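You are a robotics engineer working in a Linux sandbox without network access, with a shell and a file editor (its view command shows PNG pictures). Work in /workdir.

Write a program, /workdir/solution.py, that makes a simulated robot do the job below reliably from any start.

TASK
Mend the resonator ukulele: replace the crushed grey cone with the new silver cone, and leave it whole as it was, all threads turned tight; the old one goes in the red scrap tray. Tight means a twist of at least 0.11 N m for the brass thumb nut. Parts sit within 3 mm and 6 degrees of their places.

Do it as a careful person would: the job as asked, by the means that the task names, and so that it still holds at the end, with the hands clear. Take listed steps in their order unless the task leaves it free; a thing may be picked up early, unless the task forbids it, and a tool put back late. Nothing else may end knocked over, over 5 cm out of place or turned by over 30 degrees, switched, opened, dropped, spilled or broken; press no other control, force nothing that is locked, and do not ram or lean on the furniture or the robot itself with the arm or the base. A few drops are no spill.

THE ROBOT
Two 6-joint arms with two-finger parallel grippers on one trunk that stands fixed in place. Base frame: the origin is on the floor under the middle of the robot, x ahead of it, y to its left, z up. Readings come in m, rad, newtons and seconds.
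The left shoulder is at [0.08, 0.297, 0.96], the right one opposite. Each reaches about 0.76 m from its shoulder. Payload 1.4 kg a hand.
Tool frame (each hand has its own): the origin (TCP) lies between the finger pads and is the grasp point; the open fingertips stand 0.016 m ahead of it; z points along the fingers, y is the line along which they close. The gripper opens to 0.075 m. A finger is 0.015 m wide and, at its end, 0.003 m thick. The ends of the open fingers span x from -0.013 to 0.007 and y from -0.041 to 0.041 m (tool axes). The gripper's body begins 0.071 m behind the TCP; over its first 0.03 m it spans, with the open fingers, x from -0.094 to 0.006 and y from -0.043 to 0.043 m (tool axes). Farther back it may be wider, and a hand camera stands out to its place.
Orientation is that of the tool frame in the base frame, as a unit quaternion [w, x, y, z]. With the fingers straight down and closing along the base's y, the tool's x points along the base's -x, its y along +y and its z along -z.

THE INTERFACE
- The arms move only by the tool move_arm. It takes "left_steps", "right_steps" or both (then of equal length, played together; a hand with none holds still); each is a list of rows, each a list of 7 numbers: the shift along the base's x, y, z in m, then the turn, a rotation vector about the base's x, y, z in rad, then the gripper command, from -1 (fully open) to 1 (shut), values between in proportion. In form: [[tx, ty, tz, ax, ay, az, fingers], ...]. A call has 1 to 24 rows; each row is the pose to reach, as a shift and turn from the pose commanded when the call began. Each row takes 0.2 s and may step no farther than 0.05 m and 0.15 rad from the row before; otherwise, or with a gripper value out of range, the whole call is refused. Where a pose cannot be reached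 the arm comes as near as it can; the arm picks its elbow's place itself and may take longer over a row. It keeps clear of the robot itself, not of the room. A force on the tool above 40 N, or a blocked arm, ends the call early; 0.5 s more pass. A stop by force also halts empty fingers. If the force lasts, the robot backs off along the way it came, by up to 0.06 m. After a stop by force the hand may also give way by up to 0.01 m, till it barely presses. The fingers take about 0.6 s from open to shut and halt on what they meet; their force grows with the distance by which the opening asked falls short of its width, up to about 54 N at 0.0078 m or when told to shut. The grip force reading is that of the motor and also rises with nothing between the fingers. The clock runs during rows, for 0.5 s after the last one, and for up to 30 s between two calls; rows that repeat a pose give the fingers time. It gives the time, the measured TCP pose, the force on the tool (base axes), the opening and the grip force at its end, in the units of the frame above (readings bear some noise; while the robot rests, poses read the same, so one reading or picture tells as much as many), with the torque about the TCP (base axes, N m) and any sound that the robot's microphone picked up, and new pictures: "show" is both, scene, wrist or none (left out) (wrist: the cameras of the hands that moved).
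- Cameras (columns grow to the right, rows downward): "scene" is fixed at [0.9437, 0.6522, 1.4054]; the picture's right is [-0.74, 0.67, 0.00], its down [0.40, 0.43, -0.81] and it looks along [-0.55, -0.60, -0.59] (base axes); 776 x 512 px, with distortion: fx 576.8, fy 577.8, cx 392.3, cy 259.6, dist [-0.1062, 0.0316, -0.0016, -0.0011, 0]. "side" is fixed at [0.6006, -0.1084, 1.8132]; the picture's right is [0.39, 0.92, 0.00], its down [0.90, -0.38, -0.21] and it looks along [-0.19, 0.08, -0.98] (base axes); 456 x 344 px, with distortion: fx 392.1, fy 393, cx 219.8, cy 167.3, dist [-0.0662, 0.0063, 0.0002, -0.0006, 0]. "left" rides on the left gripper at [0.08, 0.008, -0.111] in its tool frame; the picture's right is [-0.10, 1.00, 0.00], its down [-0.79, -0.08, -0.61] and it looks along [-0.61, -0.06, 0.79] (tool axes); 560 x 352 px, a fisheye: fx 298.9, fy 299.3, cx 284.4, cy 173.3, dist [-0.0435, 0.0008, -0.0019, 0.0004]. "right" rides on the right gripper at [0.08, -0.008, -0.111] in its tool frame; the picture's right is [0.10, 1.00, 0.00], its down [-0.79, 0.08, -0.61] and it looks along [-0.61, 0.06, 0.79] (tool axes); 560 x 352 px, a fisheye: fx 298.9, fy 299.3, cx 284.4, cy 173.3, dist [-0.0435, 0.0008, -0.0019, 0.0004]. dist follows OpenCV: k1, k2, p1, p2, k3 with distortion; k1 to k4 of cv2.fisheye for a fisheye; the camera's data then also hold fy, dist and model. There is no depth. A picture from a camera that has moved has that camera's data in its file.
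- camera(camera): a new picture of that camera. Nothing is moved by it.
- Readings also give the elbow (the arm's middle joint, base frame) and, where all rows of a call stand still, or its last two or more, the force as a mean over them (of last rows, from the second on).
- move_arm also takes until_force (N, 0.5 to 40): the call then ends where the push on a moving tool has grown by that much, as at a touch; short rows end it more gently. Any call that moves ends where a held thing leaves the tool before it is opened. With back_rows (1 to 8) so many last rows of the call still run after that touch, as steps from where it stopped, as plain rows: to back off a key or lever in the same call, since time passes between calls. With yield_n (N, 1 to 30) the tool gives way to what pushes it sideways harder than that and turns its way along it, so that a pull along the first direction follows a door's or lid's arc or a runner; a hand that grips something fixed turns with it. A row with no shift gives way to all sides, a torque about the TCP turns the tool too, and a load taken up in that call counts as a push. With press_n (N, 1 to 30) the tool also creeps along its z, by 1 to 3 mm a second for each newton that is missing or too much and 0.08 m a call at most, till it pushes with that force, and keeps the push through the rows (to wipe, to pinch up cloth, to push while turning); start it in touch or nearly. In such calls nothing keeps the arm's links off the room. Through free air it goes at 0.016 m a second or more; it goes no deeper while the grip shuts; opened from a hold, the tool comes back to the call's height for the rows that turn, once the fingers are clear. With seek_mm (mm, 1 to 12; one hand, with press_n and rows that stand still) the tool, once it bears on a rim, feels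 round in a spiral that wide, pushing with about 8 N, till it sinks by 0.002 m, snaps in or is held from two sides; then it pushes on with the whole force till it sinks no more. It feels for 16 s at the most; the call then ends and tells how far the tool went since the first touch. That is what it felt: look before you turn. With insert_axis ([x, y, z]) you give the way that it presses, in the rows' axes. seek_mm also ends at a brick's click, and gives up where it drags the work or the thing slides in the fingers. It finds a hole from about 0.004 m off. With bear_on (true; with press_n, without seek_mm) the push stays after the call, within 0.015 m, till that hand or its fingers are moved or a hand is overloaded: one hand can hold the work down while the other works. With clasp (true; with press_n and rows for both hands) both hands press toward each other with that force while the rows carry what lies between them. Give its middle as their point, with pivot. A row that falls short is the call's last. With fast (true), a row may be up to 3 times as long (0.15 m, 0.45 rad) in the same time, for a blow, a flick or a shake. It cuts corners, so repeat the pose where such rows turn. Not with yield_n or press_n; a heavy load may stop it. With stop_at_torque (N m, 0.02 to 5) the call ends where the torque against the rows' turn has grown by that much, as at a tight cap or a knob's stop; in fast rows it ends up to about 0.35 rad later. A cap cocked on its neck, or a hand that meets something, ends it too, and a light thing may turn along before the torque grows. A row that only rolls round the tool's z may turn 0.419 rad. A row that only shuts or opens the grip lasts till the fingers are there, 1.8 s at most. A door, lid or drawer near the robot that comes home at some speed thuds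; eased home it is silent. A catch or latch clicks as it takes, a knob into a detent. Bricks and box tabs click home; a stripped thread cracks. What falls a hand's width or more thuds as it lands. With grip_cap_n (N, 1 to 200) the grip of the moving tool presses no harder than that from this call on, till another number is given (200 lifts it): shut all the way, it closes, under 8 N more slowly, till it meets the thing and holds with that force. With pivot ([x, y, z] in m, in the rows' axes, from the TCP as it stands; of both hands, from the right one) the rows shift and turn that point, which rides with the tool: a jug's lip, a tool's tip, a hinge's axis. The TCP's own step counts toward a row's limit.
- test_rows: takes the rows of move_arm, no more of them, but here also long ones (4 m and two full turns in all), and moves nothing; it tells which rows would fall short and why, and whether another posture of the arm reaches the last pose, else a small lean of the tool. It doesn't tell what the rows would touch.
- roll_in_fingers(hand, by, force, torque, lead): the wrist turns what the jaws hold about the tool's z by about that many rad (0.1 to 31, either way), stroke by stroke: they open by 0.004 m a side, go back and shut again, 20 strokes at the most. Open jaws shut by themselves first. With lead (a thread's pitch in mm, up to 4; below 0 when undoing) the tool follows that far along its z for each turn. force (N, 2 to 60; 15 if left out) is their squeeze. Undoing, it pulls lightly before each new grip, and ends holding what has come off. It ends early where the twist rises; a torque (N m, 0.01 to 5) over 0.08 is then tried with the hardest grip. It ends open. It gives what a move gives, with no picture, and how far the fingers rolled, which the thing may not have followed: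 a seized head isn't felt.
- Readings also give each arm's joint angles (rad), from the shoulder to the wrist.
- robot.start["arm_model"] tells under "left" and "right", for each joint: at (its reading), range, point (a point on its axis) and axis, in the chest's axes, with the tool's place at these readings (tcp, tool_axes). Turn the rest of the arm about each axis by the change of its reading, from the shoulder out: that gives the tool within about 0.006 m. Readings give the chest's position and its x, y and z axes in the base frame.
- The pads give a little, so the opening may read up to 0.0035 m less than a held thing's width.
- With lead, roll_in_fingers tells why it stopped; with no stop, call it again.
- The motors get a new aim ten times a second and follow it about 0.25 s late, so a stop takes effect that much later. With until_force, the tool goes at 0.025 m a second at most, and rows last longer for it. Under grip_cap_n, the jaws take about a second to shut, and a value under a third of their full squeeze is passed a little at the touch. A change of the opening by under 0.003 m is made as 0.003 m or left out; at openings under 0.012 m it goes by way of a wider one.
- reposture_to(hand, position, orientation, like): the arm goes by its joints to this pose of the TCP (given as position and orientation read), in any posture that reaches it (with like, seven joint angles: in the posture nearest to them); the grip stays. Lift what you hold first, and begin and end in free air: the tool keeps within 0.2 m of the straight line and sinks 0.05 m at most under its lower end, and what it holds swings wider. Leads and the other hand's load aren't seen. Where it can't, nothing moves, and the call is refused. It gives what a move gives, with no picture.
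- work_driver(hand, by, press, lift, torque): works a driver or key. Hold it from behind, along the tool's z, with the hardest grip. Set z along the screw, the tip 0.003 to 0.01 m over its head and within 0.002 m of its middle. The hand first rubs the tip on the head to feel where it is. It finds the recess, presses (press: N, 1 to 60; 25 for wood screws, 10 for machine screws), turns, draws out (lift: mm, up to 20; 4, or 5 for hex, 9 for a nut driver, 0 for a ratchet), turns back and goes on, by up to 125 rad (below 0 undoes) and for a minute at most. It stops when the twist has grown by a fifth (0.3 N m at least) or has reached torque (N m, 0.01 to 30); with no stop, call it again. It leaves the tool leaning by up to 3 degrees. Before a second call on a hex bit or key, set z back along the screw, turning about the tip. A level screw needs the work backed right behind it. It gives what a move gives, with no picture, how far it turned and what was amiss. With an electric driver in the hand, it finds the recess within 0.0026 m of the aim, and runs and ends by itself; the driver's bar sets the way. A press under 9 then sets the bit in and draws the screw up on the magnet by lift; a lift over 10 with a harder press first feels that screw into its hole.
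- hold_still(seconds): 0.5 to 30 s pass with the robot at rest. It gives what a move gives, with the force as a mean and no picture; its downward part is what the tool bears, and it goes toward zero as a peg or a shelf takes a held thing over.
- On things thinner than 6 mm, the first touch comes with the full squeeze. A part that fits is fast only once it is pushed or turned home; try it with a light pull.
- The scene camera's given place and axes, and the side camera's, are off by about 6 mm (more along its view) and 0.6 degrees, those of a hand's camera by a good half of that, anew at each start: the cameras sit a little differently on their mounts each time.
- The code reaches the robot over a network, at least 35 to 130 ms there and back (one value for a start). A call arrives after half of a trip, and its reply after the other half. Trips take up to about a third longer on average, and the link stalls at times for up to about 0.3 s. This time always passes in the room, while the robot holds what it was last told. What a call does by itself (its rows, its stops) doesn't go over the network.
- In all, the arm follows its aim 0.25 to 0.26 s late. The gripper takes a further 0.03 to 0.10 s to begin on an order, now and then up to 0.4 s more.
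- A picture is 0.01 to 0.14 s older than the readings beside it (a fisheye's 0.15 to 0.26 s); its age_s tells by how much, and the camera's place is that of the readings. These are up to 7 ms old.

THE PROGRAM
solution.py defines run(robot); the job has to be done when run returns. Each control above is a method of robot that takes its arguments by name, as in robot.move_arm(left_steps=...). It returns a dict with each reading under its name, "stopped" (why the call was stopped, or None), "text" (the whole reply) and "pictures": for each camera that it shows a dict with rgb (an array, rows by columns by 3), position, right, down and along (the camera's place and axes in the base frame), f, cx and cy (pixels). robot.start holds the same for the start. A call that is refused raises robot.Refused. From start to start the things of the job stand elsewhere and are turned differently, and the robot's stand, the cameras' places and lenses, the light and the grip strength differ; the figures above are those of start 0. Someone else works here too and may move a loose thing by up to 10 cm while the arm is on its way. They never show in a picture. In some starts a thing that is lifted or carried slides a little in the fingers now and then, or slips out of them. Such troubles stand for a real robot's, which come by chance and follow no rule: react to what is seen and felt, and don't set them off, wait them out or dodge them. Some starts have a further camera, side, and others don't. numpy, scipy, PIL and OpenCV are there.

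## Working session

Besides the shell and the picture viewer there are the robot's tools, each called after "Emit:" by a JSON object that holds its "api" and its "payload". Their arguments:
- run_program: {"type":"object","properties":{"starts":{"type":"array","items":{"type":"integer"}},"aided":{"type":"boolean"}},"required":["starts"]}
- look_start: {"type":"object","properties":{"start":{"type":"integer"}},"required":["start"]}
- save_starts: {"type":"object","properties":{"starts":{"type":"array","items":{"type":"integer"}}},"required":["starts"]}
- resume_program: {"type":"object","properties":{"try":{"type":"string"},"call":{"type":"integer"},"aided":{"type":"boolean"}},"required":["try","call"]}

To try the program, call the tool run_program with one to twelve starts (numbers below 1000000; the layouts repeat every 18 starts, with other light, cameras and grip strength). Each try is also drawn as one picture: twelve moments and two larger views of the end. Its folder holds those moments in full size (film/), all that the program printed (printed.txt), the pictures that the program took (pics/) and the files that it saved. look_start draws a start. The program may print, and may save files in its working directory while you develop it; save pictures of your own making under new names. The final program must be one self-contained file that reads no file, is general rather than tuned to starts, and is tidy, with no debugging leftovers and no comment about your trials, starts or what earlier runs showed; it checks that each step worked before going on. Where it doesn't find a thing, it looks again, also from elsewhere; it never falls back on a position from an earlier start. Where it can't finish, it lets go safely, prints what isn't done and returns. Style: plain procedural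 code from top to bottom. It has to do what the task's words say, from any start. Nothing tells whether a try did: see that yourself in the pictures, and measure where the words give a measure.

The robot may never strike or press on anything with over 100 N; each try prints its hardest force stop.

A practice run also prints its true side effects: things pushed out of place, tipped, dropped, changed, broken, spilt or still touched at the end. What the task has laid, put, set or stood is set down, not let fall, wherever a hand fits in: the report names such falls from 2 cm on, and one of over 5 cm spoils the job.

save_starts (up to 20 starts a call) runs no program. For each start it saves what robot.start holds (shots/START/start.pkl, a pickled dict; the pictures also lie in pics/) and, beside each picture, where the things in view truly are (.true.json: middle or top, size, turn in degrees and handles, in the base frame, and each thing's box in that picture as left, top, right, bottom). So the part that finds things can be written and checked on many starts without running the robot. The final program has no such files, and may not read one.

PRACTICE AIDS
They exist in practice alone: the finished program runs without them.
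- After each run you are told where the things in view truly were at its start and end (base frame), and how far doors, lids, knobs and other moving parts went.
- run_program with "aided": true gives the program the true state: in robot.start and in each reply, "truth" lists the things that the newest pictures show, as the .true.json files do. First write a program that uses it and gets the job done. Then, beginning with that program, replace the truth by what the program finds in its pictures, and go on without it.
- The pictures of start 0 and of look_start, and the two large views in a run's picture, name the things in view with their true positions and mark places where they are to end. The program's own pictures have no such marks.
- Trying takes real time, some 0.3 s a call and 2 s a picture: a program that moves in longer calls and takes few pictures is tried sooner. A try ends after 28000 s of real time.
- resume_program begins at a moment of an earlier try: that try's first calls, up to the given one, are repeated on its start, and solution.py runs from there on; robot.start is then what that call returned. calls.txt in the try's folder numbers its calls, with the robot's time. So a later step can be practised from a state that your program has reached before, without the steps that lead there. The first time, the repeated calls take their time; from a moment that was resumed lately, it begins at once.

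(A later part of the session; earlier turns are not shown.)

```bash
cd /workdir && wc -l src/*.py && cat src/a_geom.py src/b_parts.py src/c_vision.py
```

```text
   91 src/a_geom.py
   93 src/b_parts.py
  144 src/c_vision.py
  125 src/d_arm.py
  123 src/e_move.py
  204 src/f_things.py
  162 src/g_room.py
  209 src/h_carry.py
  157 src/i_nuts.py
  139 src/y_run.py
   79 src/z_dev.py
 1526 total
from types import SimpleNamespace

import cv2
import numpy as np
from numpy.linalg import inv, norm
from scipy.ndimage import map_coordinates
from scipy.optimize import least_squares
from scipy.spatial.transform import Rotation

MM = 0.001
DEG = np.pi / 180
UP = np.array([0.0, 0.0, 1.0])


class Trouble(Exception):
    """A step could not be done."""


# ---------------------------------------------------------------- poses and cameras

def rigid(turn=np.eye(3), place=(0, 0, 0)):
    pose = np.eye(4)
    pose[:3, :3], pose[:3, 3] = turn, place
    return pose


def rot(vector):
    return cv2.Rodrigues(np.array(vector, float))[0]


def rotvec(turn):
    return Rotation.from_matrix(turn).as_rotvec()


def twist(x):
    return rigid(rot(x[3:6]), x[:3])


def untwist(pose):
    return np.r_[pose[:3, 3], rotvec(pose[:3, :3])]


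def level(x, y, z, yaw=0.0):
    return rigid(rot(UP * yaw), (x, y, z))


def raised(pose, height):
    return level(0, 0, height) @ pose


def apply(pose, points):
    return np.asarray(points, float) @ pose[:3, :3].T + pose[:3, 3]


def yaw_of(pose):
    return np.arctan2(pose[1, 0], pose[0, 0])


def slant_of(pose):
    return np.arccos(np.clip(pose[2, 2], -1, 1))


def wrap(angle):
    return (angle + np.pi) % (2 * np.pi) - np.pi


def squared_up(axes):
    u, _, v = np.linalg.svd(axes)
    return u @ v


def camera_pose(picture):
    return rigid(squared_up(np.c_[picture['right'], picture['down'], picture['along']]), picture['position'])


def project(view, points):
    """Pixels of points given in the world."""
    lens, k = view.lens, view.lens['dist']
    x, y, z = np.moveaxis((points - view.pose[:3, 3]) @ view.pose[:3, :3], -1, 0)
    if lens['model'] == 'fisheye':
        r = np.hypot(x, y) + 1e-12
        t = np.minimum(np.arctan2(r, z), 1.6)
        s = t * np.polyval([k[3], k[2], k[1], k[0], 1], t * t) / r
        u, v = x * s, y * s
    else:
        x, y = x / np.maximum(z, MM), y / np.maximum(z, MM)
        r2 = np.minimum(x * x + y * y, 1.5)
        s = np.polyval([k[4], k[1], k[0], 1], r2)
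        u = x * s + 2 * k[2] * x * y + k[3] * (r2 + 2 * x * x)
        v = y * s + 2 * k[3] * x * y + k[2] * (r2 + 2 * y * y)
    return np.stack([lens['f'] * u + lens['cx'], lens['fy'] * v + lens['cy']], -1)


# ---------------------------------------------------------------- the parts' shapes
# An outline is rows of: point, direction along it, colour layer, the sign of that layer's rise outward,
# and from where the edge shows (1: from outside only, -1: from inside only, 0: from everywhere).

LIGHT, GREEN, YELLOW, TEAL, BRASS = range(5)
TABLE = 0.740
DECK = TABLE + 58 * MM


def ring(x, y, z, radius, count, layer, sign, arc=(0, 360)):
    a = np.interp(np.arange(count) + 0.5, [0, count], arc) * DEG
    cos, sin, one = np.cos(a), np.sin(a), np.ones(count)
    return np.c_[(x + radius * cos) * MM, (y + radius * sin) * MM, z * MM * one, -sin, cos, 0 * one,
                 layer * one, sign * one, 0 * one]


def stroke(start, end, count, layer, sign):
    start, step = np.array(start, float), np.subtract(end, start)
    points = start + step * ((np.arange(count) + 0.5) / count)[:, None]
    return np.c_[points * MM, np.tile([*(step / norm(step)), layer, sign, 0], (count, 1))]


def prism(top, depth):
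    """The silhouette of an upright wall that reaches depth millimetres down from the outline top."""
    return np.vstack([top + [0, 0, 0, 0, 0, 0, 0, 0, -1], top + [0, 0, -depth * MM, 0, 0, 0, 0, 0, 1]])


def box(x, y, z, spacing, layer, sign):
    corners = np.array([(x, -y, z), (x, y, z), (-x, y, z), (-x, -y, z), (x, -y, z)])
    return np.vstack([stroke(a, b, max(2, int(norm(b - a) / spacing)), layer, sign)
                      for a, b in zip(corners, corners[1:])])


def plate_dots():
    dots = []
    for radius, height, phase, size in ((64, 4.3, 0, 3.6), (52, 7.0, 7.5, 2.8), (41, 9.5, 0, 2.1)):
        for angle in (np.arange(24) * 15 + phase) * DEG:
            x, y = radius * np.cos(angle), radius * np.sin(angle)
            if abs(x) > 12 or radius > 60:
                dots.append(ring(x, y, 0, size, 6, LIGHT, 1))
                dots[-1][:, 2] = height * MM - 0.225 * (norm(dots[-1][:, :2], axis=1) - radius * MM)
    return np.vstack(dots)


def finger_outline(gap):
    """The fingers' edges as the hand's camera sees them, in the tool's frame."""
    edges = []
    for side in (1, -1):
        for start, end, count in (((-9.6, 0, 12), (-33.0, 1.0, -15), 14), ((6, 6.4, -4), (6, 3.3, 13), 8),
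                                  ((6, 17.7, -35), (6, 7.7, -11), 12), ((2, 0, 16), (-4, 0, 16), 3),
                                  ((6, 1.7, 16), (6, 0.7, 16), 1)):
            ends = [(x, side * (gap / MM / 2 + y), z) for x, y, z in (start, end)]
            edges.append(stroke(*ends, count, LIGHT, side))
    return np.vstack(edges)


def finger_blocks(gap):
    """Convex blocks that hold the fingers and the front of the gripper, in the tool's frame."""
    tip = [(6, 0, 16), (6, 3, 16), (-6, 0, 16), (-6, 3, 16), (6, 0, -8), (6, 7, -8), (-27, 0, -8), (-27, 7, -8)]
    root = tip[4:] + [(6, 0, -55), (6, 26, -55), (-68, 0, -55), (-68, 26, -55)]
    blocks = [(np.array(block) * MM + [0, gap / 2, 0]) * [1, side, 1] for block in (tip, root) for side in (1, -1)]
    return blocks + [np.array([(x, y, z) for x in (6, -94) for y in (-60, 0, 60) for z in (-56, -100)]) * MM]


def mound(radius, top_radius, height):
    """Two rings of points that enclose a round part."""
    return ring(0, 0, 0, radius, 24, 0, 0)[:, :3], ring(0, 0, height, top_radius, 24, 0, 0)[:, :3]


# The body's frame is on its deck, in the middle of the well, x toward the neck; the seated plate shares it.
STUDS = [(85 * np.cos(a * DEG), 85 * np.sin(a * DEG)) for a in (180, 50, -50)]
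SOUND_HOLES = np.vstack([ring(130, y, 0.2, 11, 24, LIGHT, 1) for y in (38, -38)])
RIM = np.vstack([ring(0, 0, -1, 99.3, 48, TEAL, -1, (55, 305)), ring(102, 0, -1, 71.1, 12, TEAL, -1, (15, 95)),
                 ring(102, 0, -1, 71.1, 12, TEAL, -1, (-95, -15))])
SIDES = prism(RIM, 56)
OPEN_BODY = np.vstack([SOUND_HOLES, SIDES[:len(RIM)], ring(0, 0, 0, 76.6, 96, TEAL, 1)])
BODY_HULL = (np.vstack([RIM[:, :3] - UP * 57 * MM, [173 * MM, 0, -58 * MM]]), RIM[:, :3] + UP * 11 * MM)

# A loose part's frame is in the middle of its underside; the plate's strap and the bridge's saddle run along y.
PLATE = np.vstack([plate_dots(), ring(0, 0, 1.7, 94.3, 72, GREEN, 1), ring(0, 0, 11.4, 27.7, 24, LIGHT, 1),
                   stroke((10, -20, 28), (10, 20, 28), 12, LIGHT, -1),
                   stroke((-10, 20, 28), (-10, -20, 28), 12, LIGHT, -1),
                   *[ring(x, y, 1.7, 2.9, 10, LIGHT, 0) for x, y in STUDS]])
COVERED_BODY = np.vstack([PLATE, SOUND_HOLES])
NUT = np.vstack([prism(ring(0, 0, 8.8, 7.6, 32, BRASS, -1), 8.7), ring(0, 0, 9, 2.7, 12, LIGHT, 1)])
BRIDGE = np.vstack([prism(ring(0, 0, 7.7, 22, 48, LIGHT, 1), 7.4), box(1.9, 19, 16, 2, LIGHT, -1)])
HUB = ring(0, 0, 31, 11.8, 32, LIGHT, 0)
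CONE = np.vstack([ring(0, 0, 0.5, 75.4, 96, GREEN, 1), ring(0, 0, 0.5, 70, 48, LIGHT, 0), HUB])
CRUSHED_CONE = np.vstack([ring(0, 0, 0.5, 75.4, 96, GREEN, 0), HUB])
TRAY = prism(box(97.5, 97.5, 28, 6, GREEN, 1), 27)
TRAY_HULL = tuple(box(99, 99, z, 6, 0, 0)[:, :3] for z in (0, 28))


# ---------------------------------------------------------------- finding outlines in pictures

def make_view(picture, pose):
    """A picture split into colour contrasts, with the camera's pose and the pixels that may be used."""
    rgb = cv2.GaussianBlur(picture['rgb'].astype(np.float32), (0, 0), 0.6)
    r, g, b = np.moveaxis(rgb, -1, 0)
    layers = np.stack([(r + g + b) / 3, g - r, (r + g) / 2 - b, b - r, 120 * (r + g - 2 * b) / (r + g + 30)])
    scale = cv2.GaussianBlur(layers[LIGHT], (0, 0), 2) + 30
    return SimpleNamespace(lens=picture, pose=pose, rgb=rgb, layers=layers, scale=scale,
                           clear=np.ones(r.shape, np.float32))


def hide(view, points, margin=3):
    """Leave out the part of the picture that a convex thing covers."""
    hull = cv2.convexHull(np.clip(project(view, points), -2000, 2000).round().astype(np.int32))
    cv2.fillConvexPoly(view.clear, hull, 0)
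    cv2.polylines(view.clear, [hull], True, 0, 2 * margin)


def sample(image, pixels):
    return map_coordinates(image, [pixels[..., 1], pixels[..., 0]], order=1)


def showing(view, shape, pose):
    """Which points of an outline show from the side on which the camera is."""
    toward = apply(inv(pose), view.pose[:3, 3]) - shape[:, :3]
    return shape[:, 8] * (toward[:, 0] * shape[:, 4] - toward[:, 1] * shape[:, 3]) >= 0


def top_down(view, images, middle, half, cell):
    """Images laid flat on the level plane through middle; rows run along y, columns along x."""
    steps = np.arange(-half, half + 1) * cell
    x, y = np.meshgrid(middle[0] + steps, middle[1] + steps)
    pixels = project(view, np.stack([x, y, np.full_like(x, middle[2])], -1)).astype(np.float32)
    return [cv2.remap(image, pixels[..., 0], pixels[..., 1], cv2.INTER_LINEAR) for image in images]


def search(view, shape, guess, reach, turns=(0.0,), cell=MM, count=1):
    """Slide an outline over the plane of its guessed pose: the best (score, pose) pairs."""
    eye = view.pose[:3, 3]
    plane = apply(guess, shape[:, :3])[:, 2].mean()
    size = int(1.3 * norm(shape[:, :2], axis=1).max() / cell) + 12
    span = int(reach / cell) + 1
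    middle = np.r_[guess[:2, 3], plane]
    clear, scale, *layers = top_down(view, [view.clear, view.scale, *view.layers], middle, size + span, cell)
    clear = cv2.erode(clear, np.ones((5, 5)))
    slopes = {}
    for layer in np.unique(shape[:, 6]).astype(int):
        flat = cv2.GaussianBlur(layers[layer], (0, 0), 1.0)
        slope = (cv2.Sobel(flat, -1, 1, 0) + 1j * cv2.Sobel(flat, -1, 0, 1)) / np.maximum(scale, 1)
        slopes[layer] = clear * slope / (abs(slope) + 0.15)
    best, best_turn = np.full((2 * span + 1,) * 2, -1.0), np.zeros((2 * span + 1,) * 2)
    for turn in turns:
        pose = guess @ level(0, 0, 0, turn)
        points, along = apply(pose, shape[:, :3]), shape[:, 3:6] @ pose[:3, :3].T
        shown = showing(view, shape, pose)
        points = eye + (points - eye) * ((plane - eye[2]) / (points[:, 2] - eye[2]))[:, None]
        column, row = np.clip(((points - middle)[:, :2] / cell).round().astype(int) + size, 0, 2 * size).T
        outward = along[:, 1] - 1j * along[:, 0]
        score = 0
        for layer, slope in slopes.items():
            for signed in (True, False):
                chosen = shown & (shape[:, 6] == layer) & ((shape[:, 7] != 0) == signed)
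                if chosen.any():
                    stencil = np.zeros((2 * size + 1,) * 2, complex)
                    np.add.at(stencil, (row[chosen], column[chosen]),
                              (outward * shape[:, 7] if signed else outward ** 2)[chosen])
                    field = slope if signed else slope ** 2 / (abs(slope) + 1e-9)
                    for part in (np.real, np.imag):
                        score = score + cv2.matchTemplate(np.float32(part(field)), np.float32(part(stencil)),
                                                          cv2.TM_CCORR) / shown.sum()
        best_turn[score > best] = turn
        best = np.maximum(best, score)
    found = []
    for _ in range(count):
        row, column = np.unravel_index(best.argmax(), best.shape)
        shift = level((column - span) * cell, (row - span) * cell, 0)
        found.append((best[row, column], shift @ guess @ level(0, 0, 0, best_turn[row, column])))
        cv2.circle(best, (int(column), int(row)), 5, -1, -1)
    return found


def find_edges(view, shape, pose, width):
    """Across each point of an outline, the strongest fitting edge within width pixels."""
    points = apply(pose, shape[:, :3])
    pixels = project(view, points)
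    along = project(view, points + 0.1 * MM * shape[:, 3:6] @ pose[:3, :3].T) - pixels
    across = np.c_[-along[:, 1], along[:, 0]] / (norm(along, axis=1)[:, None] + 1e-12)
    steps = np.arange(-width - 1, width + 1.01, 0.25)
    track = pixels[:, None] + across[:, None] * steps[:, None]
    profile = np.zeros(track.shape[:2])
    for layer in np.unique(shape[:, 6]).astype(int):
        profile[shape[:, 6] == layer] = sample(view.layers[layer], track[shape[:, 6] == layer])
    rise = profile[:, 8:] - profile[:, :-8]
    rise = np.where(shape[:, 7:8] == 0, abs(rise), rise * shape[:, 7:8])
    peak, each = rise.argmax(1), np.arange(len(shape))
    inner = np.clip(peak, 1, rise.shape[1] - 2)
    a, b, c = rise[each, inner - 1], rise[each, inner], rise[each, inner + 1]
    offset = steps[4:-4][inner] + 0.25 * np.clip(0.5 * (a - c) / (a - 2 * b + c - 1e-9), -1, 1)
    visible = (sample(view.clear, track[:, [0, len(steps) // 2, -1]]) > 0.99).all(1) & showing(view, shape, pose)
    strong = visible & (peak == inner) & (b > 0.045 * sample(view.scale, pixels))
    return pixels + across * offset[:, None], across, visible, strong


def fit(view, shape, start, spread, widths=(5, 3, 2, 2), guess=None):
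    """Fit an outline's pose to the edges in a view, near guess as far as spread says.

    Gives the pose, its doubt, how many of the outline's points lie on an edge, and their share of the visible ones.
    """
    guess = start if guess is None else guess
    x = untwist(inv(guess) @ start) / spread

    def misses(x):
        return ((project(view, apply(guess @ twist(x * spread), shape[:, :3])) - edge) * across).sum(1)[strong]

    for width in widths:
        edge, across, visible, strong = find_edges(view, shape, guess @ twist(x * spread), width)
        for _ in range(4):
            miss = misses(x)
            slope = np.stack([(misses(x + 1e-3 * step) - miss) / 1e-3 for step in np.eye(6)], 1)
            weight = 2 / (1 + (miss / (0.25 * width)) ** 2)
            doubt = inv(slope.T * weight @ slope + np.eye(6))
            x = x - doubt @ (slope.T @ (weight * miss) + x)
    hits = int((abs(misses(x)) < 1).sum())
    return SimpleNamespace(pose=guess @ twist(x * spread), doubt=np.sqrt(np.diag(doubt)) * spread,
                           hits=hits, share=hits / max(16, visible.sum()))


def best_of(fits):
    """The first of some fits, unless a later one is clearly better; the rest is left untried after a very good one."""
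    best = None
    for found in fits:
        if best is None or found.hits > 1.12 * best.hits + 2:
            best = found
        if best.share > 0.85:
            break
    return best


def freedom(slide, rise, slant, turn):
    """Spread of a fit: millimetres along and above the thing's plane, degrees of slant and turn."""
    return np.array([slide * MM, slide * MM, rise * MM, slant * DEG, slant * DEG, turn * DEG])
```

```bash
cd /workdir && cat src/d_arm.py src/e_move.py
```

```text
# ---------------------------------------------------------------- the arms: read pose and true pose

JOINTS = [0, 1, 3, 4, 5, 6]


def make_arm(robot, side):
    start, model = robot.start, robot.start['arm_model'][side]
    chest = rigid(squared_up(np.array(start['chest axes']).T), start['chest position'])
    axes = np.array(model['axis'])[JOINTS] @ chest[:3, :3].T
    arm = SimpleNamespace(robot=robot, side=side, axes=axes / norm(axes, axis=1)[:, None],
                          pivots=apply(chest, np.array(model['point'])[JOINTS]),
                          zero=np.array(model['at'])[JOINTS], limits=np.array(model['range'])[JOINTS],
                          tool=chest @ rigid(squared_up(np.array(model['tool_axes']).T), model['tcp']),
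                          errors=np.zeros(len(ERROR_SPREAD)), opening=0.075, load=None, held=None, ready=False)
    take_reading(arm, start)
    arm.aim = arm.read
    arm.mount = arm.given_mount = inv(arm.read) @ camera_pose(start['pictures'][side])
    return arm


def take_reading(arm, reply):
    w, x, y, z = reply[arm.side + '_orientation']
    arm.reply = reply
    arm.read = rigid(Rotation.from_quat([x, y, z, w]).as_matrix(), reply[arm.side + '_position'])
    arm.angles = np.array(reply[arm.side + '_joint angles'])[JOINTS]
    arm.gap = reply[arm.side + '_finger_gap']


def chain(arm, angles):
    """The tool's pose, and the joints' axes and pivots, at these joint angles."""
    pose, axes, pivots = np.eye(4), np.zeros((6, 3)), np.zeros((6, 3))
    for j in range(6):
        axes[j], pivots[j] = pose[:3, :3] @ arm.axes[j], apply(pose, arm.pivots[j])
        turn = rot(arm.axes[j] * (angles[j] - arm.zero[j]))
        pose = pose @ rigid(turn, arm.pivots[j] - turn @ arm.pivots[j])
    return pose @ arm.tool, axes, pivots


def joint_angles(arm, pose, seed=None):
    """Joint angles that give a read pose, elbow up; None beyond the arm's reach."""
    if seed is None:
        wrist = apply(pose, [-0.044, 0, -0.2]) - arm.pivots[0]
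        bearing = np.arctan2(wrist[1], wrist[0])
        roll = wrap(np.arctan2(-pose[0, 1], pose[1, 1]) - bearing)
        seed = [bearing * arm.axes[0, 2], 0.7, 1.3, 1.0, np.pi / 2, roll * np.sign(arm.axes[5, 2])]
    angles = np.array(seed, float)
    for _ in range(25):
        tool, axes, pivots = chain(arm, angles)
        miss = np.r_[pose[:3, 3] - tool[:3, 3], 0.2 * cv2.Rodrigues(pose[:3, :3] @ tool[:3, :3].T)[0].ravel()]
        if norm(miss) < 0.02 * MM:
            return angles
        slope = np.r_[np.cross(axes, tool[:3, 3] - pivots).T, 0.2 * axes.T]
        step = np.linalg.solve(slope.T @ slope + 1e-6 * np.eye(6), slope.T @ miss)
        angles += step * min(1, 0.4 / abs(step).max())
        angles[2] = max(angles[2], 0.3)
    return None


# Errors of an arm: six joint offsets, the sag of three joints under the arm's weight, and a height.
ERROR_SPREAD = np.array([0.01, 0.03, 0.03, 0.03, 0.03, 0.04, 0.03, 0.03, 0.05, 0.004])


def correction(arm, angles, errors):
    """What takes the read pose to the true one at these joint angles."""
    tool, axes, pivots = chain(arm, angles)
    lever = (axes * np.cross(apply(tool, [-0.044, 0, -0.15]) - pivots, -UP)).sum(1)
    offsets = errors[:6] + np.r_[0, errors[6:9], 0, 0] * lever
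    return level(0, 0, errors[9]) @ chain(arm, angles + offsets)[0] @ inv(tool)


def true_pose(arm):
    return correction(arm, arm.angles, arm.errors) @ arm.read


def to_read(arm, pose, seed=None):
    """The read pose and the joint angles at which the tool truly has this pose; None, None if there are none."""
    read = pose if seed is None else inv(correction(arm, seed, arm.errors)) @ pose
    for _ in range(2):
        seed = joint_angles(arm, read, seed)
        if seed is None:
            return None, None
        read = inv(correction(arm, seed, arm.errors)) @ pose
    return read, seed


def hand_pose(point, heading, tilt, pinch=(0, 0, 0)):
    """The tool's pose with its point pinch at point, the fingers leaning toward heading by tilt."""
    turn = rot(UP * heading) @ rot([0, -tilt, 0]) @ np.diag([-1.0, 1.0, -1.0])
    return rigid(turn, point - turn @ np.array(pinch, float))


def calibrate_mount(arm, picture):
    """Find the hand camera's place from the fingers in its picture."""
    view, outline = make_view(picture, arm.given_mount), finger_outline(arm.gap)
    sight = arm.given_mount[:3, 2]
    found = max((fit(view, outline, rigid(place=sight * depth * MM), freedom(10, 10, 0.3, 0.3),
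                     (16, 10, 6, 4, 2, 2), np.eye(4)) for depth in (-8, 0, 8)), key=lambda found: found.share)
    return inv(found.pose) @ arm.given_mount, found.share


def hand_view(arm, hide_fingers=True):
    """The newest picture of the hand's camera."""
    tool = true_pose(arm)
    view = make_view(arm.reply['pictures'][arm.side], tool @ arm.mount)
    for block in finger_blocks(arm.gap) if hide_fingers else ():
        hide(view, apply(tool, block))
    return view


def calibrate_arm(arm, sightings):
    """Fit the arm's errors to sightings of the level body: joint angles, read pose, its pose from the tool, doubt."""
    def misses(x):
        body, rows = level(x[0], x[1], DECK, x[2]), [x[3:]]
        for angles, read, seen, doubt in sightings:
            off = untwist(inv(body) @ correction(arm, angles, x[3:] * ERROR_SPREAD) @ read @ seen)
            rows.append(off / np.hypot(freedom(0.6, 0.4, 0.15, 0.15), 2 * doubt))
        return np.concatenate(rows)

    first = sightings[0][1] @ sightings[0][2]
    result = least_squares(misses, np.r_[first[:2, 3], yaw_of(first), arm.errors / ERROR_SPREAD],
                           loss='soft_l1', f_scale=2, x_scale='jac')
    arm.errors = result.x[3:] * ERROR_SPREAD
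    return level(*result.x[:2], DECK, result.x[2]), np.sqrt(np.mean(result.fun ** 2))


# ---------------------------------------------------------------- moving

CRUISE = DECK + 72 * MM
TIP = np.array([0, 0, 16 * MM])
BEAM_FRONT, BEAM_TOP = 0.172, 0.865


def bearing(arm, point):
    x, y = point[:2] - arm.pivots[0, :2]
    return np.arctan2(y, x)


def heading_of(tool):
    return np.arctan2(-tool[0, 1], tool[1, 1])


def pinch_pose(point, heading, tilt):
    """The tool's pose for gripping what stands over point, with the fingertips' lowest corner at its height."""
    x = 6 * MM * min(tilt / 0.9, 1)
    return hand_pose(point + UP * (6 * MM - x) * np.sin(tilt), heading, tilt, TIP + [x, 0, 0])


def at_cruise(tool):
    return raised(tool, max(0, CRUISE - apply(tool, TIP)[2]))


def in_reach(arm, tool, spare=1):
    """Whether the arm gets there, for a plan with something to spare, and its camera keeps off its shoulder."""
    from_base = [norm(pose[:2, 3] - arm.pivots[0, :2]) for pose in (tool, tool @ arm.mount)]
    if from_base[0] > 0.75 or from_base[1] < 0.1 + 0.01 * spare:
        return False
    angles, margin = to_read(arm, tool)[1], 0.01 + 0.06 * spare
    return angles is not None and angles[2] > 0.33 + 0.36 * spare and \
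        (angles > arm.limits[:, 0] + margin).all() and (angles < arm.limits[:, 1] - margin).all()


def play(arm, reads, openings, **options):
    """Run one call's rows, which go through these read poses at these finger openings."""
    rows = [[*(read[:3, 3] - arm.aim[:3, 3]).tolist(), *rotvec(read[:3, :3] @ arm.aim[:3, :3].T).tolist(),
             float(1 - opening / 0.0375)] for read, opening in zip(reads, openings)]
    take_reading(arm, arm.robot.move_arm(**{arm.side + '_steps': rows}, **options))
    arm.opening, arm.aim = openings[-1], reads[-1]
    stopped, off = arm.reply['stopped'], untwist(inv(arm.aim) @ arm.read)
    off = max(norm(off[:3]), 0.15 * norm(off[3:]))
    if stopped or off > (4 if 'out of reach' in arm.reply['text'] else 20) * MM:
        arm.aim = arm.read
    if stopped and 'stop_at_torque' not in options or not stopped and off > 20 * MM:
        raise Trouble(stopped or 'the arm did not get where it was sent')


def follow(arm, poses, openings=None, look=False, **options):
    """Go through true poses, a row for each or as many as the rows' limits ask; with look, take a picture there."""
    pace = 3 if options.get('fast') else 1
    reads, gaps, angles = [arm.aim], [], arm.angles
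    for pose, opening in zip(poses, openings or [arm.opening] * len(poses)):
        solved = to_read(arm, pose, angles)[1]
        angles = angles if solved is None else solved
        read, last = inv(correction(arm, angles, arm.errors)) @ pose, reads[-1]
        shift, spin = read[:3, 3] - last[:3, 3], rotvec(read[:3, :3] @ last[:3, :3].T)
        count = int(max(norm(shift) / 0.048, norm(spin) / 0.148) / pace) + 1
        reads += [rigid(rot(spin * k) @ last[:3, :3], last[:3, 3] + shift * k)
                  for k in np.linspace(0, 1, count + 1)[1:]]
        gaps += [opening] * count
    reads, gaps = reads[1:] + reads[-1:] * 2 * look, gaps + gaps[-1:] * 2 * look
    while len(reads) > 24:
        play(arm, reads[:20], gaps[:20], **options)
        reads, gaps = reads[20:], gaps[20:]
    play(arm, reads, gaps, **options, **({'show': 'wrist'} if look else {}))


def aimed_pose(arm):
    return correction(arm, arm.angles, arm.errors) @ arm.aim


def sweep_round(arm, start, end, step=0.04):
    """Poses from start to end that swing round the arm's base and turn the hand through its forward heading."""
    ends = []
    for tool in (start, end):
        angle, heading = bearing(arm, tool[:3, 3]), heading_of(tool)
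        ends.append([norm(tool[:2, 3] - arm.pivots[0, :2]), angle, tool[2, 3], wrap(heading - angle),
                     *rotvec(tool[:3, :3] @ hand_pose(UP, heading, 0)[:3, :3].T) @ rot(UP * heading)])
    change = np.subtract(ends[1], ends[0])
    length = norm([change[0], change[1] * max(ends[0][0], ends[1][0]), change[2]])
    count = int(max(length / step, norm([change[1] + change[3], *change[4:6]]) / 0.135, abs(change[3]) / 0.2)) + 1
    poses = []
    for radius, angle, z, swing, *lean in np.linspace(*ends, count + 1)[1:]:
        place = [*arm.pivots[0, :2] + radius * np.array([np.cos(angle), np.sin(angle)]), z]
        poses.append(rigid(rot(UP * (angle + swing)) @ rot(lean) @ np.diag([-1.0, 1.0, -1.0]), place))
    return poses


def move(arm, tool, step=0.03, **options):
    follow(arm, sweep_round(arm, aimed_pose(arm), tool, step), **options)


def travel(arm, tool, **options):
    """Go to a pose by way of a height at which the hand and its load clear everything on the table."""
    stops = [aimed_pose(arm), at_cruise(aimed_pose(arm)), at_cruise(tool), tool]
    poses = [pose for start, end in zip(stops, stops[1:]) if not np.allclose(start, end, atol=2 * MM)
             for pose in sweep_round(arm, start, end)]
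    follow(arm, poses or [tool], **options)


def nudge(arm, tool, look=False):
    """Go to a nearby pose, making up for how far the joints' friction holds the hand off its aim."""
    follow(arm, [tool @ inv(true_pose(arm)) @ aimed_pose(arm)] * (2 - look), look=look)


def settle(arm, tool):
    move(arm, tool, 0.015)
    nudge(arm, tool)


def set_fingers(arm, opening, **options):
    play(arm, [arm.aim] * 3, [opening] * 3, **options)


def park(arm):
    side = 1 if arm.side == 'left' else -1
    arm.opening = 0.075
    travel(arm, hand_pose(np.array([0.26, 0.45 * side, 0.95]), 0.6 * side, 10 * DEG))
```

```bash
cd /workdir && cat src/f_things.py src/g_room.py
```

```text
# ---------------------------------------------------------------- the things, and looking for them

def make_thing(name, outline, hull, period=0, **more):
    """Something to be found; period is the turn, in degrees, after which it looks the same (0: any turn)."""
    return SimpleNamespace(name=name, outline=outline, hull=hull, period=period * DEG, pose=None, seated=False,
                           radius=norm(hull[0][:, :2], axis=1).max(), **more)


def make_part(name, outline, hull, grip, width, seat, depth, period=0):
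    """A thing to be carried. In millimetres: how high it is gripped, how wide it is there, where it sits
    in the body's frame, and how far above that seat it meets its stud, pin or well."""
    return make_thing(name, outline, hull, period, grip=grip * MM, width=width * MM, depth=depth * MM,
                      shut=max(0, width - 8) * MM, seat=level(*np.array(seat) * MM))


def make_job(robot):
    job = SimpleNamespace(robot=robot, left=make_arm(robot, 'left'), right=make_arm(robot, 'right'), kept=None)
    job.body = make_thing('body', COVERED_BODY, BODY_HULL, 360)
    job.tray = make_thing('tray', TRAY, TRAY_HULL, 90)
    job.nuts = [make_part('thumb nut', NUT, mound(8, 8, 9), 2, 16, (x, y, 7), 3) for x, y in STUDS]
    job.plate = make_part('cover plate', PLATE, mound(94.5, 45, 28.5), 19, 20, (0, 0, 0), 10, 360)
    job.bridge = make_part('bridge', BRIDGE, mound(22, 20, 16), 9.5, 4, (0, 0, 7), 6, 180)
    job.old_cone = make_part('crushed cone', CRUSHED_CONE, mound(75.5, 13, 33), 22.5, 24, (0, 0, -24), 24)
    job.new_cone = make_part('new cone', CONE, mound(75.5, 13, 33), 22.5, 24, (0, 0, -24), 24)
    for nut in job.nuts:
        nut.bias = None
    job.parts = [*job.nuts, job.plate, job.bridge, job.old_cone, job.new_cone]
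    for part in job.parts:
        part.seated = part is not job.new_cone
    return job


def place(job, thing, pose):
    """Note where a thing is; the seated parts go with the body."""
    thing.pose = pose
    for part in job.parts:
        if part.seated and job.body.pose is not None:
            part.pose = job.body.pose @ part.seat


def loose_things(job):
    return [thing for thing in (job.body, job.tray, *job.parts) if thing.pose is not None and not thing.seated]


def hide_others(job, view, thing, height):
    """Leave the other things out of a view, but not one on which a thing at this height would lie."""
    for other in loose_things(job):
        under = other is job.body and height > DECK - 30 * MM or other is job.tray and thing is job.old_cone
        if other is not thing and not under:
            hide(view, apply(other.pose, np.vstack(other.hull)))
    return view


def outline_of(job, thing):
    return OPEN_BODY if thing is job.body and not job.plate.seated else thing.outline


def turns_of(thing, span=2 * np.pi):
    """Turns to try; their step divides that of the plate's rings of holes, so no hole is favoured over the next."""
    count = int(min(thing.period, span) / (6 * DEG))
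    return np.arange(-count, count + 1) * 3 * DEG


def sight(job, arm, thing, reach=0.02):
    """Whether the newest picture shows a thing within reach of where it was last; its pose is then renewed."""
    if arm.load:
        arm.load.pose = true_pose(arm) @ arm.held
    outline, last = outline_of(job, thing), level(*thing.pose[:3, 3], yaw_of(thing.pose))
    view = hide_others(job, hand_view(arm), thing, last[2, 3])
    spread = freedom(3, min(2, thing.radius / 0.012), 0.4, 2)
    searches = [(0, ()), (0.02, turns_of(thing, 0.25)), (reach, turns_of(thing))][:2 + (reach > 0.02)]
    guesses = (search(view, outline, last, span, turns, max(0.7 * MM, span / 90))[0][1] if span else last
               for span, turns in searches)
    found = best_of(fit(view, outline, guess, spread) for guess in guesses)
    note('sight', thing.name, round(found.share, 2), found.hits, pose=found.pose, was=last)
    if found.share < (0.6 if thing.period else 0.45) or found.hits < 16:
        return False
    place(job, thing, found.pose)
    return True


def look_pose(arm, point, swing=0.0, tilt=10 * DEG, height=CRUISE):
    """A pose from which the hand's camera sees a point, as near as can be to this swing from the bearing and tilt."""
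    outward = norm(point[:2] - arm.pivots[0, :2]) > 0.3
    for k in range(9):
        lean = tilt + 5 * DEG * k if outward else min(tilt, 10 * DEG)
        turn = swing * 0.8 ** k if outward else swing + np.copysign(10 * DEG * k, swing)
        tool = hand_pose(point, bearing(arm, point) + turn, lean, TIP + UP * (height - point[2]) / np.cos(lean))
        if in_reach(arm, tool):
            return tool
    raise Trouble('a place is too far off to be looked at')


def fixed_views(job):
    names = [name for name in ('scene', 'side') if name in job.robot.start['pictures']]
    pictures = [job.robot.camera(camera=name)['pictures'][name] for name in names]
    return [make_view(picture, camera_pose(picture)) for picture in pictures]


def table_views(arm):
    """Pictures of all the table that the arm can reach, taken from above and from both sides."""
    views, side = [], 1 if arm.side == 'left' else -1
    arm.opening = 0.075
    for angle, swing in ((15, 95), (-15, 95), (-45, 95), (-30, -95), (0, -95), (30, -95)):
        place = arm.pivots[0] + rot(UP * side * angle * DEG) @ [0.41, 0, 0]
        tools = [hand_pose(np.r_[place[:2], z], side * (angle + swing) * DEG, 0, TIP) for z in (0.92, 0.9, 0.88)]
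        travel(arm, next((tool for tool in tools if in_reach(arm, tool)), tools[-1]), look=True)
        views.append(hand_view(arm))
    return views


def likely_poses(job, views, thing, heights):
    """Where on the table the views suggest a thing to be, the likeliest first."""
    outline = np.vstack([SIDES, outline_of(job, thing)[::2]]) if thing is job.body else thing.outline
    cell, found = np.clip(thing.radius / 12, 1.5 * MM, 3 * MM), []
    for view in views:
        for height in heights:
            masked = hide_others(job, SimpleNamespace(**{**vars(view), 'clear': view.clear.copy()}), thing, height)
            found += search(masked, outline, level(0.45, 0.1, height), 0.45, turns_of(thing), cell, 3)
    poses = []
    for score, pose in sorted(found, key=lambda pair: -pair[0]):
        reached = thing is job.tray or thing is job.old_cone or norm(pose[:2, 3] - job.left.pivots[0, :2]) < 0.7
        if reached and pose[0, 3] > BEAM_FRONT and all(norm((pose - other)[:3, 3]) > 0.03 for other in poses):
            if len(poses) < 2: note('likely', thing.name, round(score, 2), pose=pose)
            poses.append(pose)
    return poses[:4]


def locate(job, arm, thing, swing=0.0, tilt=10 * DEG):
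    """Find a thing with the hand's camera: where it was last, else near there, else anywhere on the table."""
    def found_at(pose):
        thing.pose = pose
        for height in (CRUISE, CRUISE + 0.08):
            try:
                travel(arm, look_pose(arm, thing.pose[:3, 3], swing, tilt, height), look=True)
            except Trouble:
                continue
            if sight(job, arm, thing, 0.13):
                return True
        return False

    if thing.pose is not None and found_at(thing.pose):
        return
    heights = [DECK] if thing is job.body else [TABLE] if thing is job.tray else [TABLE, DECK + 2 * MM]
    thing.pose = None
    park(arm)
    for take_views in (lambda: fixed_views(job), lambda: table_views(arm)):
        if any(found_at(pose) for pose in likely_poses(job, take_views(), thing, heights)):
            return
        thing.pose = None
    raise Trouble(f'the {thing.name} is nowhere to be seen')


def calibrate(job, arm):
    """Learn the arm's errors from pictures of the body taken in different postures."""
    body, sightings = job.body, []
    stances = [(0, 10, 120), (-95, 10, 80), (-35, 30, 70), (0, 5, 70), (35, 30, 70), (95, 10, 80)]
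    for swing, tilt, height in stances * 2:
        travel(arm, look_pose(arm, body.pose[:3, 3], swing * DEG, tilt * DEG, DECK + height * MM), look=True)
        view, outline = hand_view(arm), outline_of(job, body)
        searches = [(0.04, turns, rise) for rise in (0, -0.012, 0.012) for turns in ([0.0], turns_of(body, 0.25))]
        searches = searches * bool(sightings) + [(0.13, turns_of(body), rise) for rise in (0, -0.012, 0.012)]
        guesses = (search(view, np.vstack([outline, SIDES]), raised(body.pose, rise), reach, turns,
                          max(MM, reach / 90))[0][1] for reach, turns, rise in searches)
        found = best_of(fit(view, outline, guess, freedom(10, 10, 3, 3), (6, 4, 3, 2, 2)) for guess in guesses)
        if found.share < 0.7 or found.hits < 60:
            note('calibrate: no body', round(found.share, 2), found.hits)
            if sightings:
                continue
            break
        sightings.append((arm.angles, arm.read, inv(true_pose(arm)) @ found.pose, found.doubt))
        pose, misfit = calibrate_arm(arm, sightings)
        note('calibrate', round(found.share, 2), found.hits, round(misfit, 2), (found.doubt * [1e3, 1e3, 1e3, 57, 57, 57]).round(1), pose=pose)
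        if misfit > 2:
            sightings = sightings[-1:]
            pose, _ = calibrate_arm(arm, sightings)
        place(job, body, pose)
        if len(sightings) == len(stances):
            arm.ready = True
            break
    return arm.ready


def prepare_arm(job, arm):
    """Find the hand camera's place on its mount and the body on the table, and calibrate the arm by them."""
    park(arm)
    for _ in range(3):
        follow(arm, [aimed_pose(arm)], look=True)
        arm.mount, share = calibrate_mount(arm, arm.reply['pictures'][arm.side])
        note('mount', round(share, 2), pose=inv(arm.given_mount) @ arm.mount)
        if share > 0.6:
            break
        travel(arm, level(0.04, 0, 0) @ aimed_pose(arm))
    else:
        raise Trouble('the hand camera does not show the fingers')
    if job.body.pose is not None and calibrate(job, arm):
        return
    for take_views in (lambda: fixed_views(job), lambda: table_views(arm)):
        for job.body.pose in likely_poses(job, take_views(), job.body, [DECK]):
            if calibrate(job, arm):
                return
    raise Trouble('the ukulele is nowhere to be seen')


# ---------------------------------------------------------------- free room on the table, and choosing grips

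CELL, HALF, MAP_MIDDLE = 4 * MM, 150, np.array([0.45, 0.1, TABLE])
MAP_X, MAP_Y = np.meshgrid(*(MAP_MIDDLE[k] + np.arange(-HALF, HALF + 1) * CELL for k in (0, 1)))
TILTS = np.array([10, 15, 5, 0, 20, 25, 30, 35, 40, 44, 48, 52, 56, 60]) * DEG
SWINGS = np.array([0, -20, 20, -40, 40, -60, 60, -75, 75, -90, 90]) * DEG


def cells(points):
    return np.clip(((points[:, :2] - MAP_MIDDLE[:2]) / CELL).round().astype(np.int32) + HALF, 0, 2 * HALF)


def footprint(points, margin=0.0):
    """The map's cells under a convex thing, and those within margin of it."""
    outside = np.ones(MAP_X.shape, np.uint8)
    cv2.fillConvexPoly(outside, cv2.convexHull(cells(points)), 0)
    return room_in(outside) <= margin


def room_in(free):
    return cv2.distanceTransform(np.uint8(free), cv2.DIST_L2, cv2.DIST_MASK_PRECISE) * CELL


def tint_of(view):
    r, g, b = np.moveaxis(np.log(cv2.GaussianBlur(view.rgb, (0, 0), 1.0) + 10), -1, 0)
    return np.stack([g - r, g - b], -1)


def mat_in(job, view):
    """The map's cells that a view shows, and those in which it shows the green mat."""
    green = np.float32(norm(tint_of(view) - job.tint, axis=-1) < 0.1)
    shown, green = top_down(view, [view.clear, green], MAP_MIDDLE, HALF, CELL)
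    shown = (shown > 0.99) & (np.hypot(MAP_X - view.pose[0, 3], MAP_Y - view.pose[1, 3]) < 0.6)
    return shown, shown & (green > 0.6)


def map_table(job, views):
    """Note where the mat is bare, where it is bare but for tape, and where other things lie on it."""
    tints = np.vstack([tint_of(view)[view.clear > 0] for view in views])
    job.tint = np.median(tints[(abs(tints - (0.25, 0.2)) < (0.18, 0.22)).all(1) & (tints.sum(1) > 0.22)], 0)
    job.mat = np.any([mat_in(job, hide_others(job, view, None, TABLE))[1] for view in views], 0)
    job.mat = cv2.medianBlur(np.uint8(job.mat), 3) > 0
    job.flat = room_in(room_in(~job.mat) <= 14 * MM) > 14 * MM
    wide = room_in(job.flat) > 12 * MM
    table = footprint(np.c_[MAP_X[wide], MAP_Y[wide]])
    job.clutter = table & ~job.flat
    job.flat |= np.roll(job.flat, -12, axis=1) & ~table  # the plate may stand a little over the front edge
    for thing in loose_things(job):
        job.clutter &= ~footprint(apply(thing.pose, thing.hull[0]), 20 * MM)


def height_map(job, part):
    """How high the things other than a part stand over each cell of the map."""
    heights = np.where(MAP_X < BEAM_FRONT, BEAM_TOP, TABLE + 35 * MM * job.clutter)
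    for other in (job.body, job.tray, *job.parts):
        if other is not part and other.pose is not None:
            foot, top = (apply(other.pose, points) for points in other.hull)
            for points, z in ((foot, (foot[:, 2].mean() + top[:, 2].max()) / 2), (top, top[:, 2].max())):
                heights = np.maximum(heights, z * footprint(points))
    if not job.plate.seated:
        heights[footprint(apply(job.body.pose, job.new_cone.hull[0]))] = DECK
    return cv2.dilate(heights, np.ones((3, 3)))


def free_spots(job, arm, part):
    """Places on the table where a part can wait, the best first."""
    free = (job.flat if part is job.plate else job.mat) & (MAP_X > BEAM_FRONT + 15 * MM)
    taken = [(thing, thing.pose) for thing in loose_things(job) if thing is not part]
    if part is not job.plate and job.kept is not None:
        taken.append((job.plate, job.kept))
    for thing, pose in taken:
        free &= ~footprint(apply(pose, thing.hull[0]), 8 * MM)
    room = room_in(free) - part.radius
    far = np.hypot(MAP_X - arm.pivots[0, 0], MAP_Y - arm.pivots[0, 1])
    way = np.hypot(MAP_X - part.pose[0, 3], MAP_Y - part.pose[1, 3])
    cost = 0.2 * way + np.maximum(0, far - 0.46) + np.maximum(0, 0.3 - far) - 2 * np.minimum(room, 0.02)
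    least = 0 if part is job.plate else 8 * MM
    cost[(room <= least) | (far > 0.69)] = np.inf
    spots = []
    while len(spots) < 60 and np.isfinite(cost.min()):
        best = np.unravel_index(cost.argmin(), cost.shape)
        spots.append(level(MAP_X[best], MAP_Y[best], TABLE))
        cost[np.hypot(MAP_X - MAP_X[best], MAP_Y - MAP_Y[best]) < 15 * MM] = np.inf
    return spots


def check_spot(job, arm, part, spot):
    """Make sure by the newest picture that nothing has been put on a place since the map was made."""
    view = hide_others(job, hand_view(arm), None, TABLE)
    shown, green = mat_in(job, view)
    area = footprint(apply(spot, part.hull[0]), 0 if part is job.plate else 8 * MM)
    shown &= area & (room_in(job.mat) > CELL)
    note('spot', part.name, shown.sum(), 'of', area.sum(), 'green', (shown & green).sum())
    if (shown & ~green).sum() > 0.2 * area.sum():
        job.mat[area] = job.flat[area] = False
        raise Trouble(f'the place for the {part.name} is taken')


def clears(arm, tool, gap, heights, spare=1):
    """Whether the hand above its fingertips, and its camera, stay over the heights."""
    gripper = np.array([(x, y, -56) for x in (6, -44, -94) for y in (-45, 0, 45)]) * MM
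    camera = apply(arm.mount, np.array([(x, y, 0) for x in (-20, 0, 20) for y in (-20, 20)]) * MM)
    points = apply(tool, np.vstack([*finger_blocks(gap)[2:4], gripper, camera]))
    column, row = cells(points).T
    return (points[:, 2] > heights[row, column] + 5 * MM * spare).all()


def in_view(arm, tool, heights):
    """Whether nothing stands between the hand's camera and its fingertips."""
    line = np.linspace(apply(tool, TIP), (tool @ arm.mount)[:3, 3], 12)[3:]
    column, row = cells(line).T
    return (line[:, 2] > heights[row, column] + 8 * MM).all()


def usable(arm, tool, part, heights, spare=1):
    if spare and part.radius < 0.03 and apply(tool, TIP)[2] < TABLE + 0.02 and not in_view(arm, tool, heights):
        return False
    return clears(arm, tool, part.width + 12 * MM, heights, spare) and \
        in_reach(arm, tool, spare) and in_reach(arm, at_cruise(tool), spare)


def grip_pose(part, heading, tilt):
    return pinch_pose(apply(part.pose, UP * part.grip), heading, tilt)


def squared_to(part, heading):
    """A part's pose once fingers with this heading have shut on it: its y axis lies along them."""
    yaw = heading + np.pi / 2
    if part.period and abs(wrap(yaw - yaw_of(part.pose))) > np.pi / 2:
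        yaw += np.pi
    return level(*part.pose[:3, 3], yaw)


def placing(arm, part, held, goal, keyed, heights, spare=1):
    """The goal, turned as suits the arm unless it is keyed; None if the hand cannot put the part there."""
    ahead = bearing(arm, goal[:3, 3]) - heading_of(goal @ inv(held))
    for turn in [0] if keyed else ahead + SWINGS:
        turned = goal @ level(0, 0, 0, turn)
        if usable(arm, turned @ inv(held), part, heights, spare):
            return turned
    return None


def choose_grip(job, arm, part, goals, keyed=False, tilts=TILTS):
    """The heading and tilt with which a part can be both taken and put at the first goal that allows any."""
    heights, grips = height_map(job, part), []
    ahead = bearing(arm, part.pose[:3, 3])
    swings = wrap(yaw_of(part.pose) - ahead + np.array([-np.pi, np.pi]) / 2) if part.period else SWINGS
    for tilt in tilts:
        for heading in ahead + np.array(sorted(swings, key=abs)):
            if usable(arm, grip_pose(part, heading, tilt), part, heights):
                grips.append((heading, tilt, inv(grip_pose(part, heading, tilt)) @ squared_to(part, heading)))
                if not part.period:
                    break
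    for goal in goals:
        for heading, tilt, held in grips:
            if placing(arm, part, held, goal, keyed, heights) is not None:
                note('grip', arm.side, part.name, 'swing', round(wrap(heading - ahead) / DEG), 'tilt', round(tilt / DEG), pose=goal)
                return SimpleNamespace(heading=heading, tilt=tilt, goal=goal)
    raise Trouble(f'the {part.name} cannot be taken where it is to go')
```

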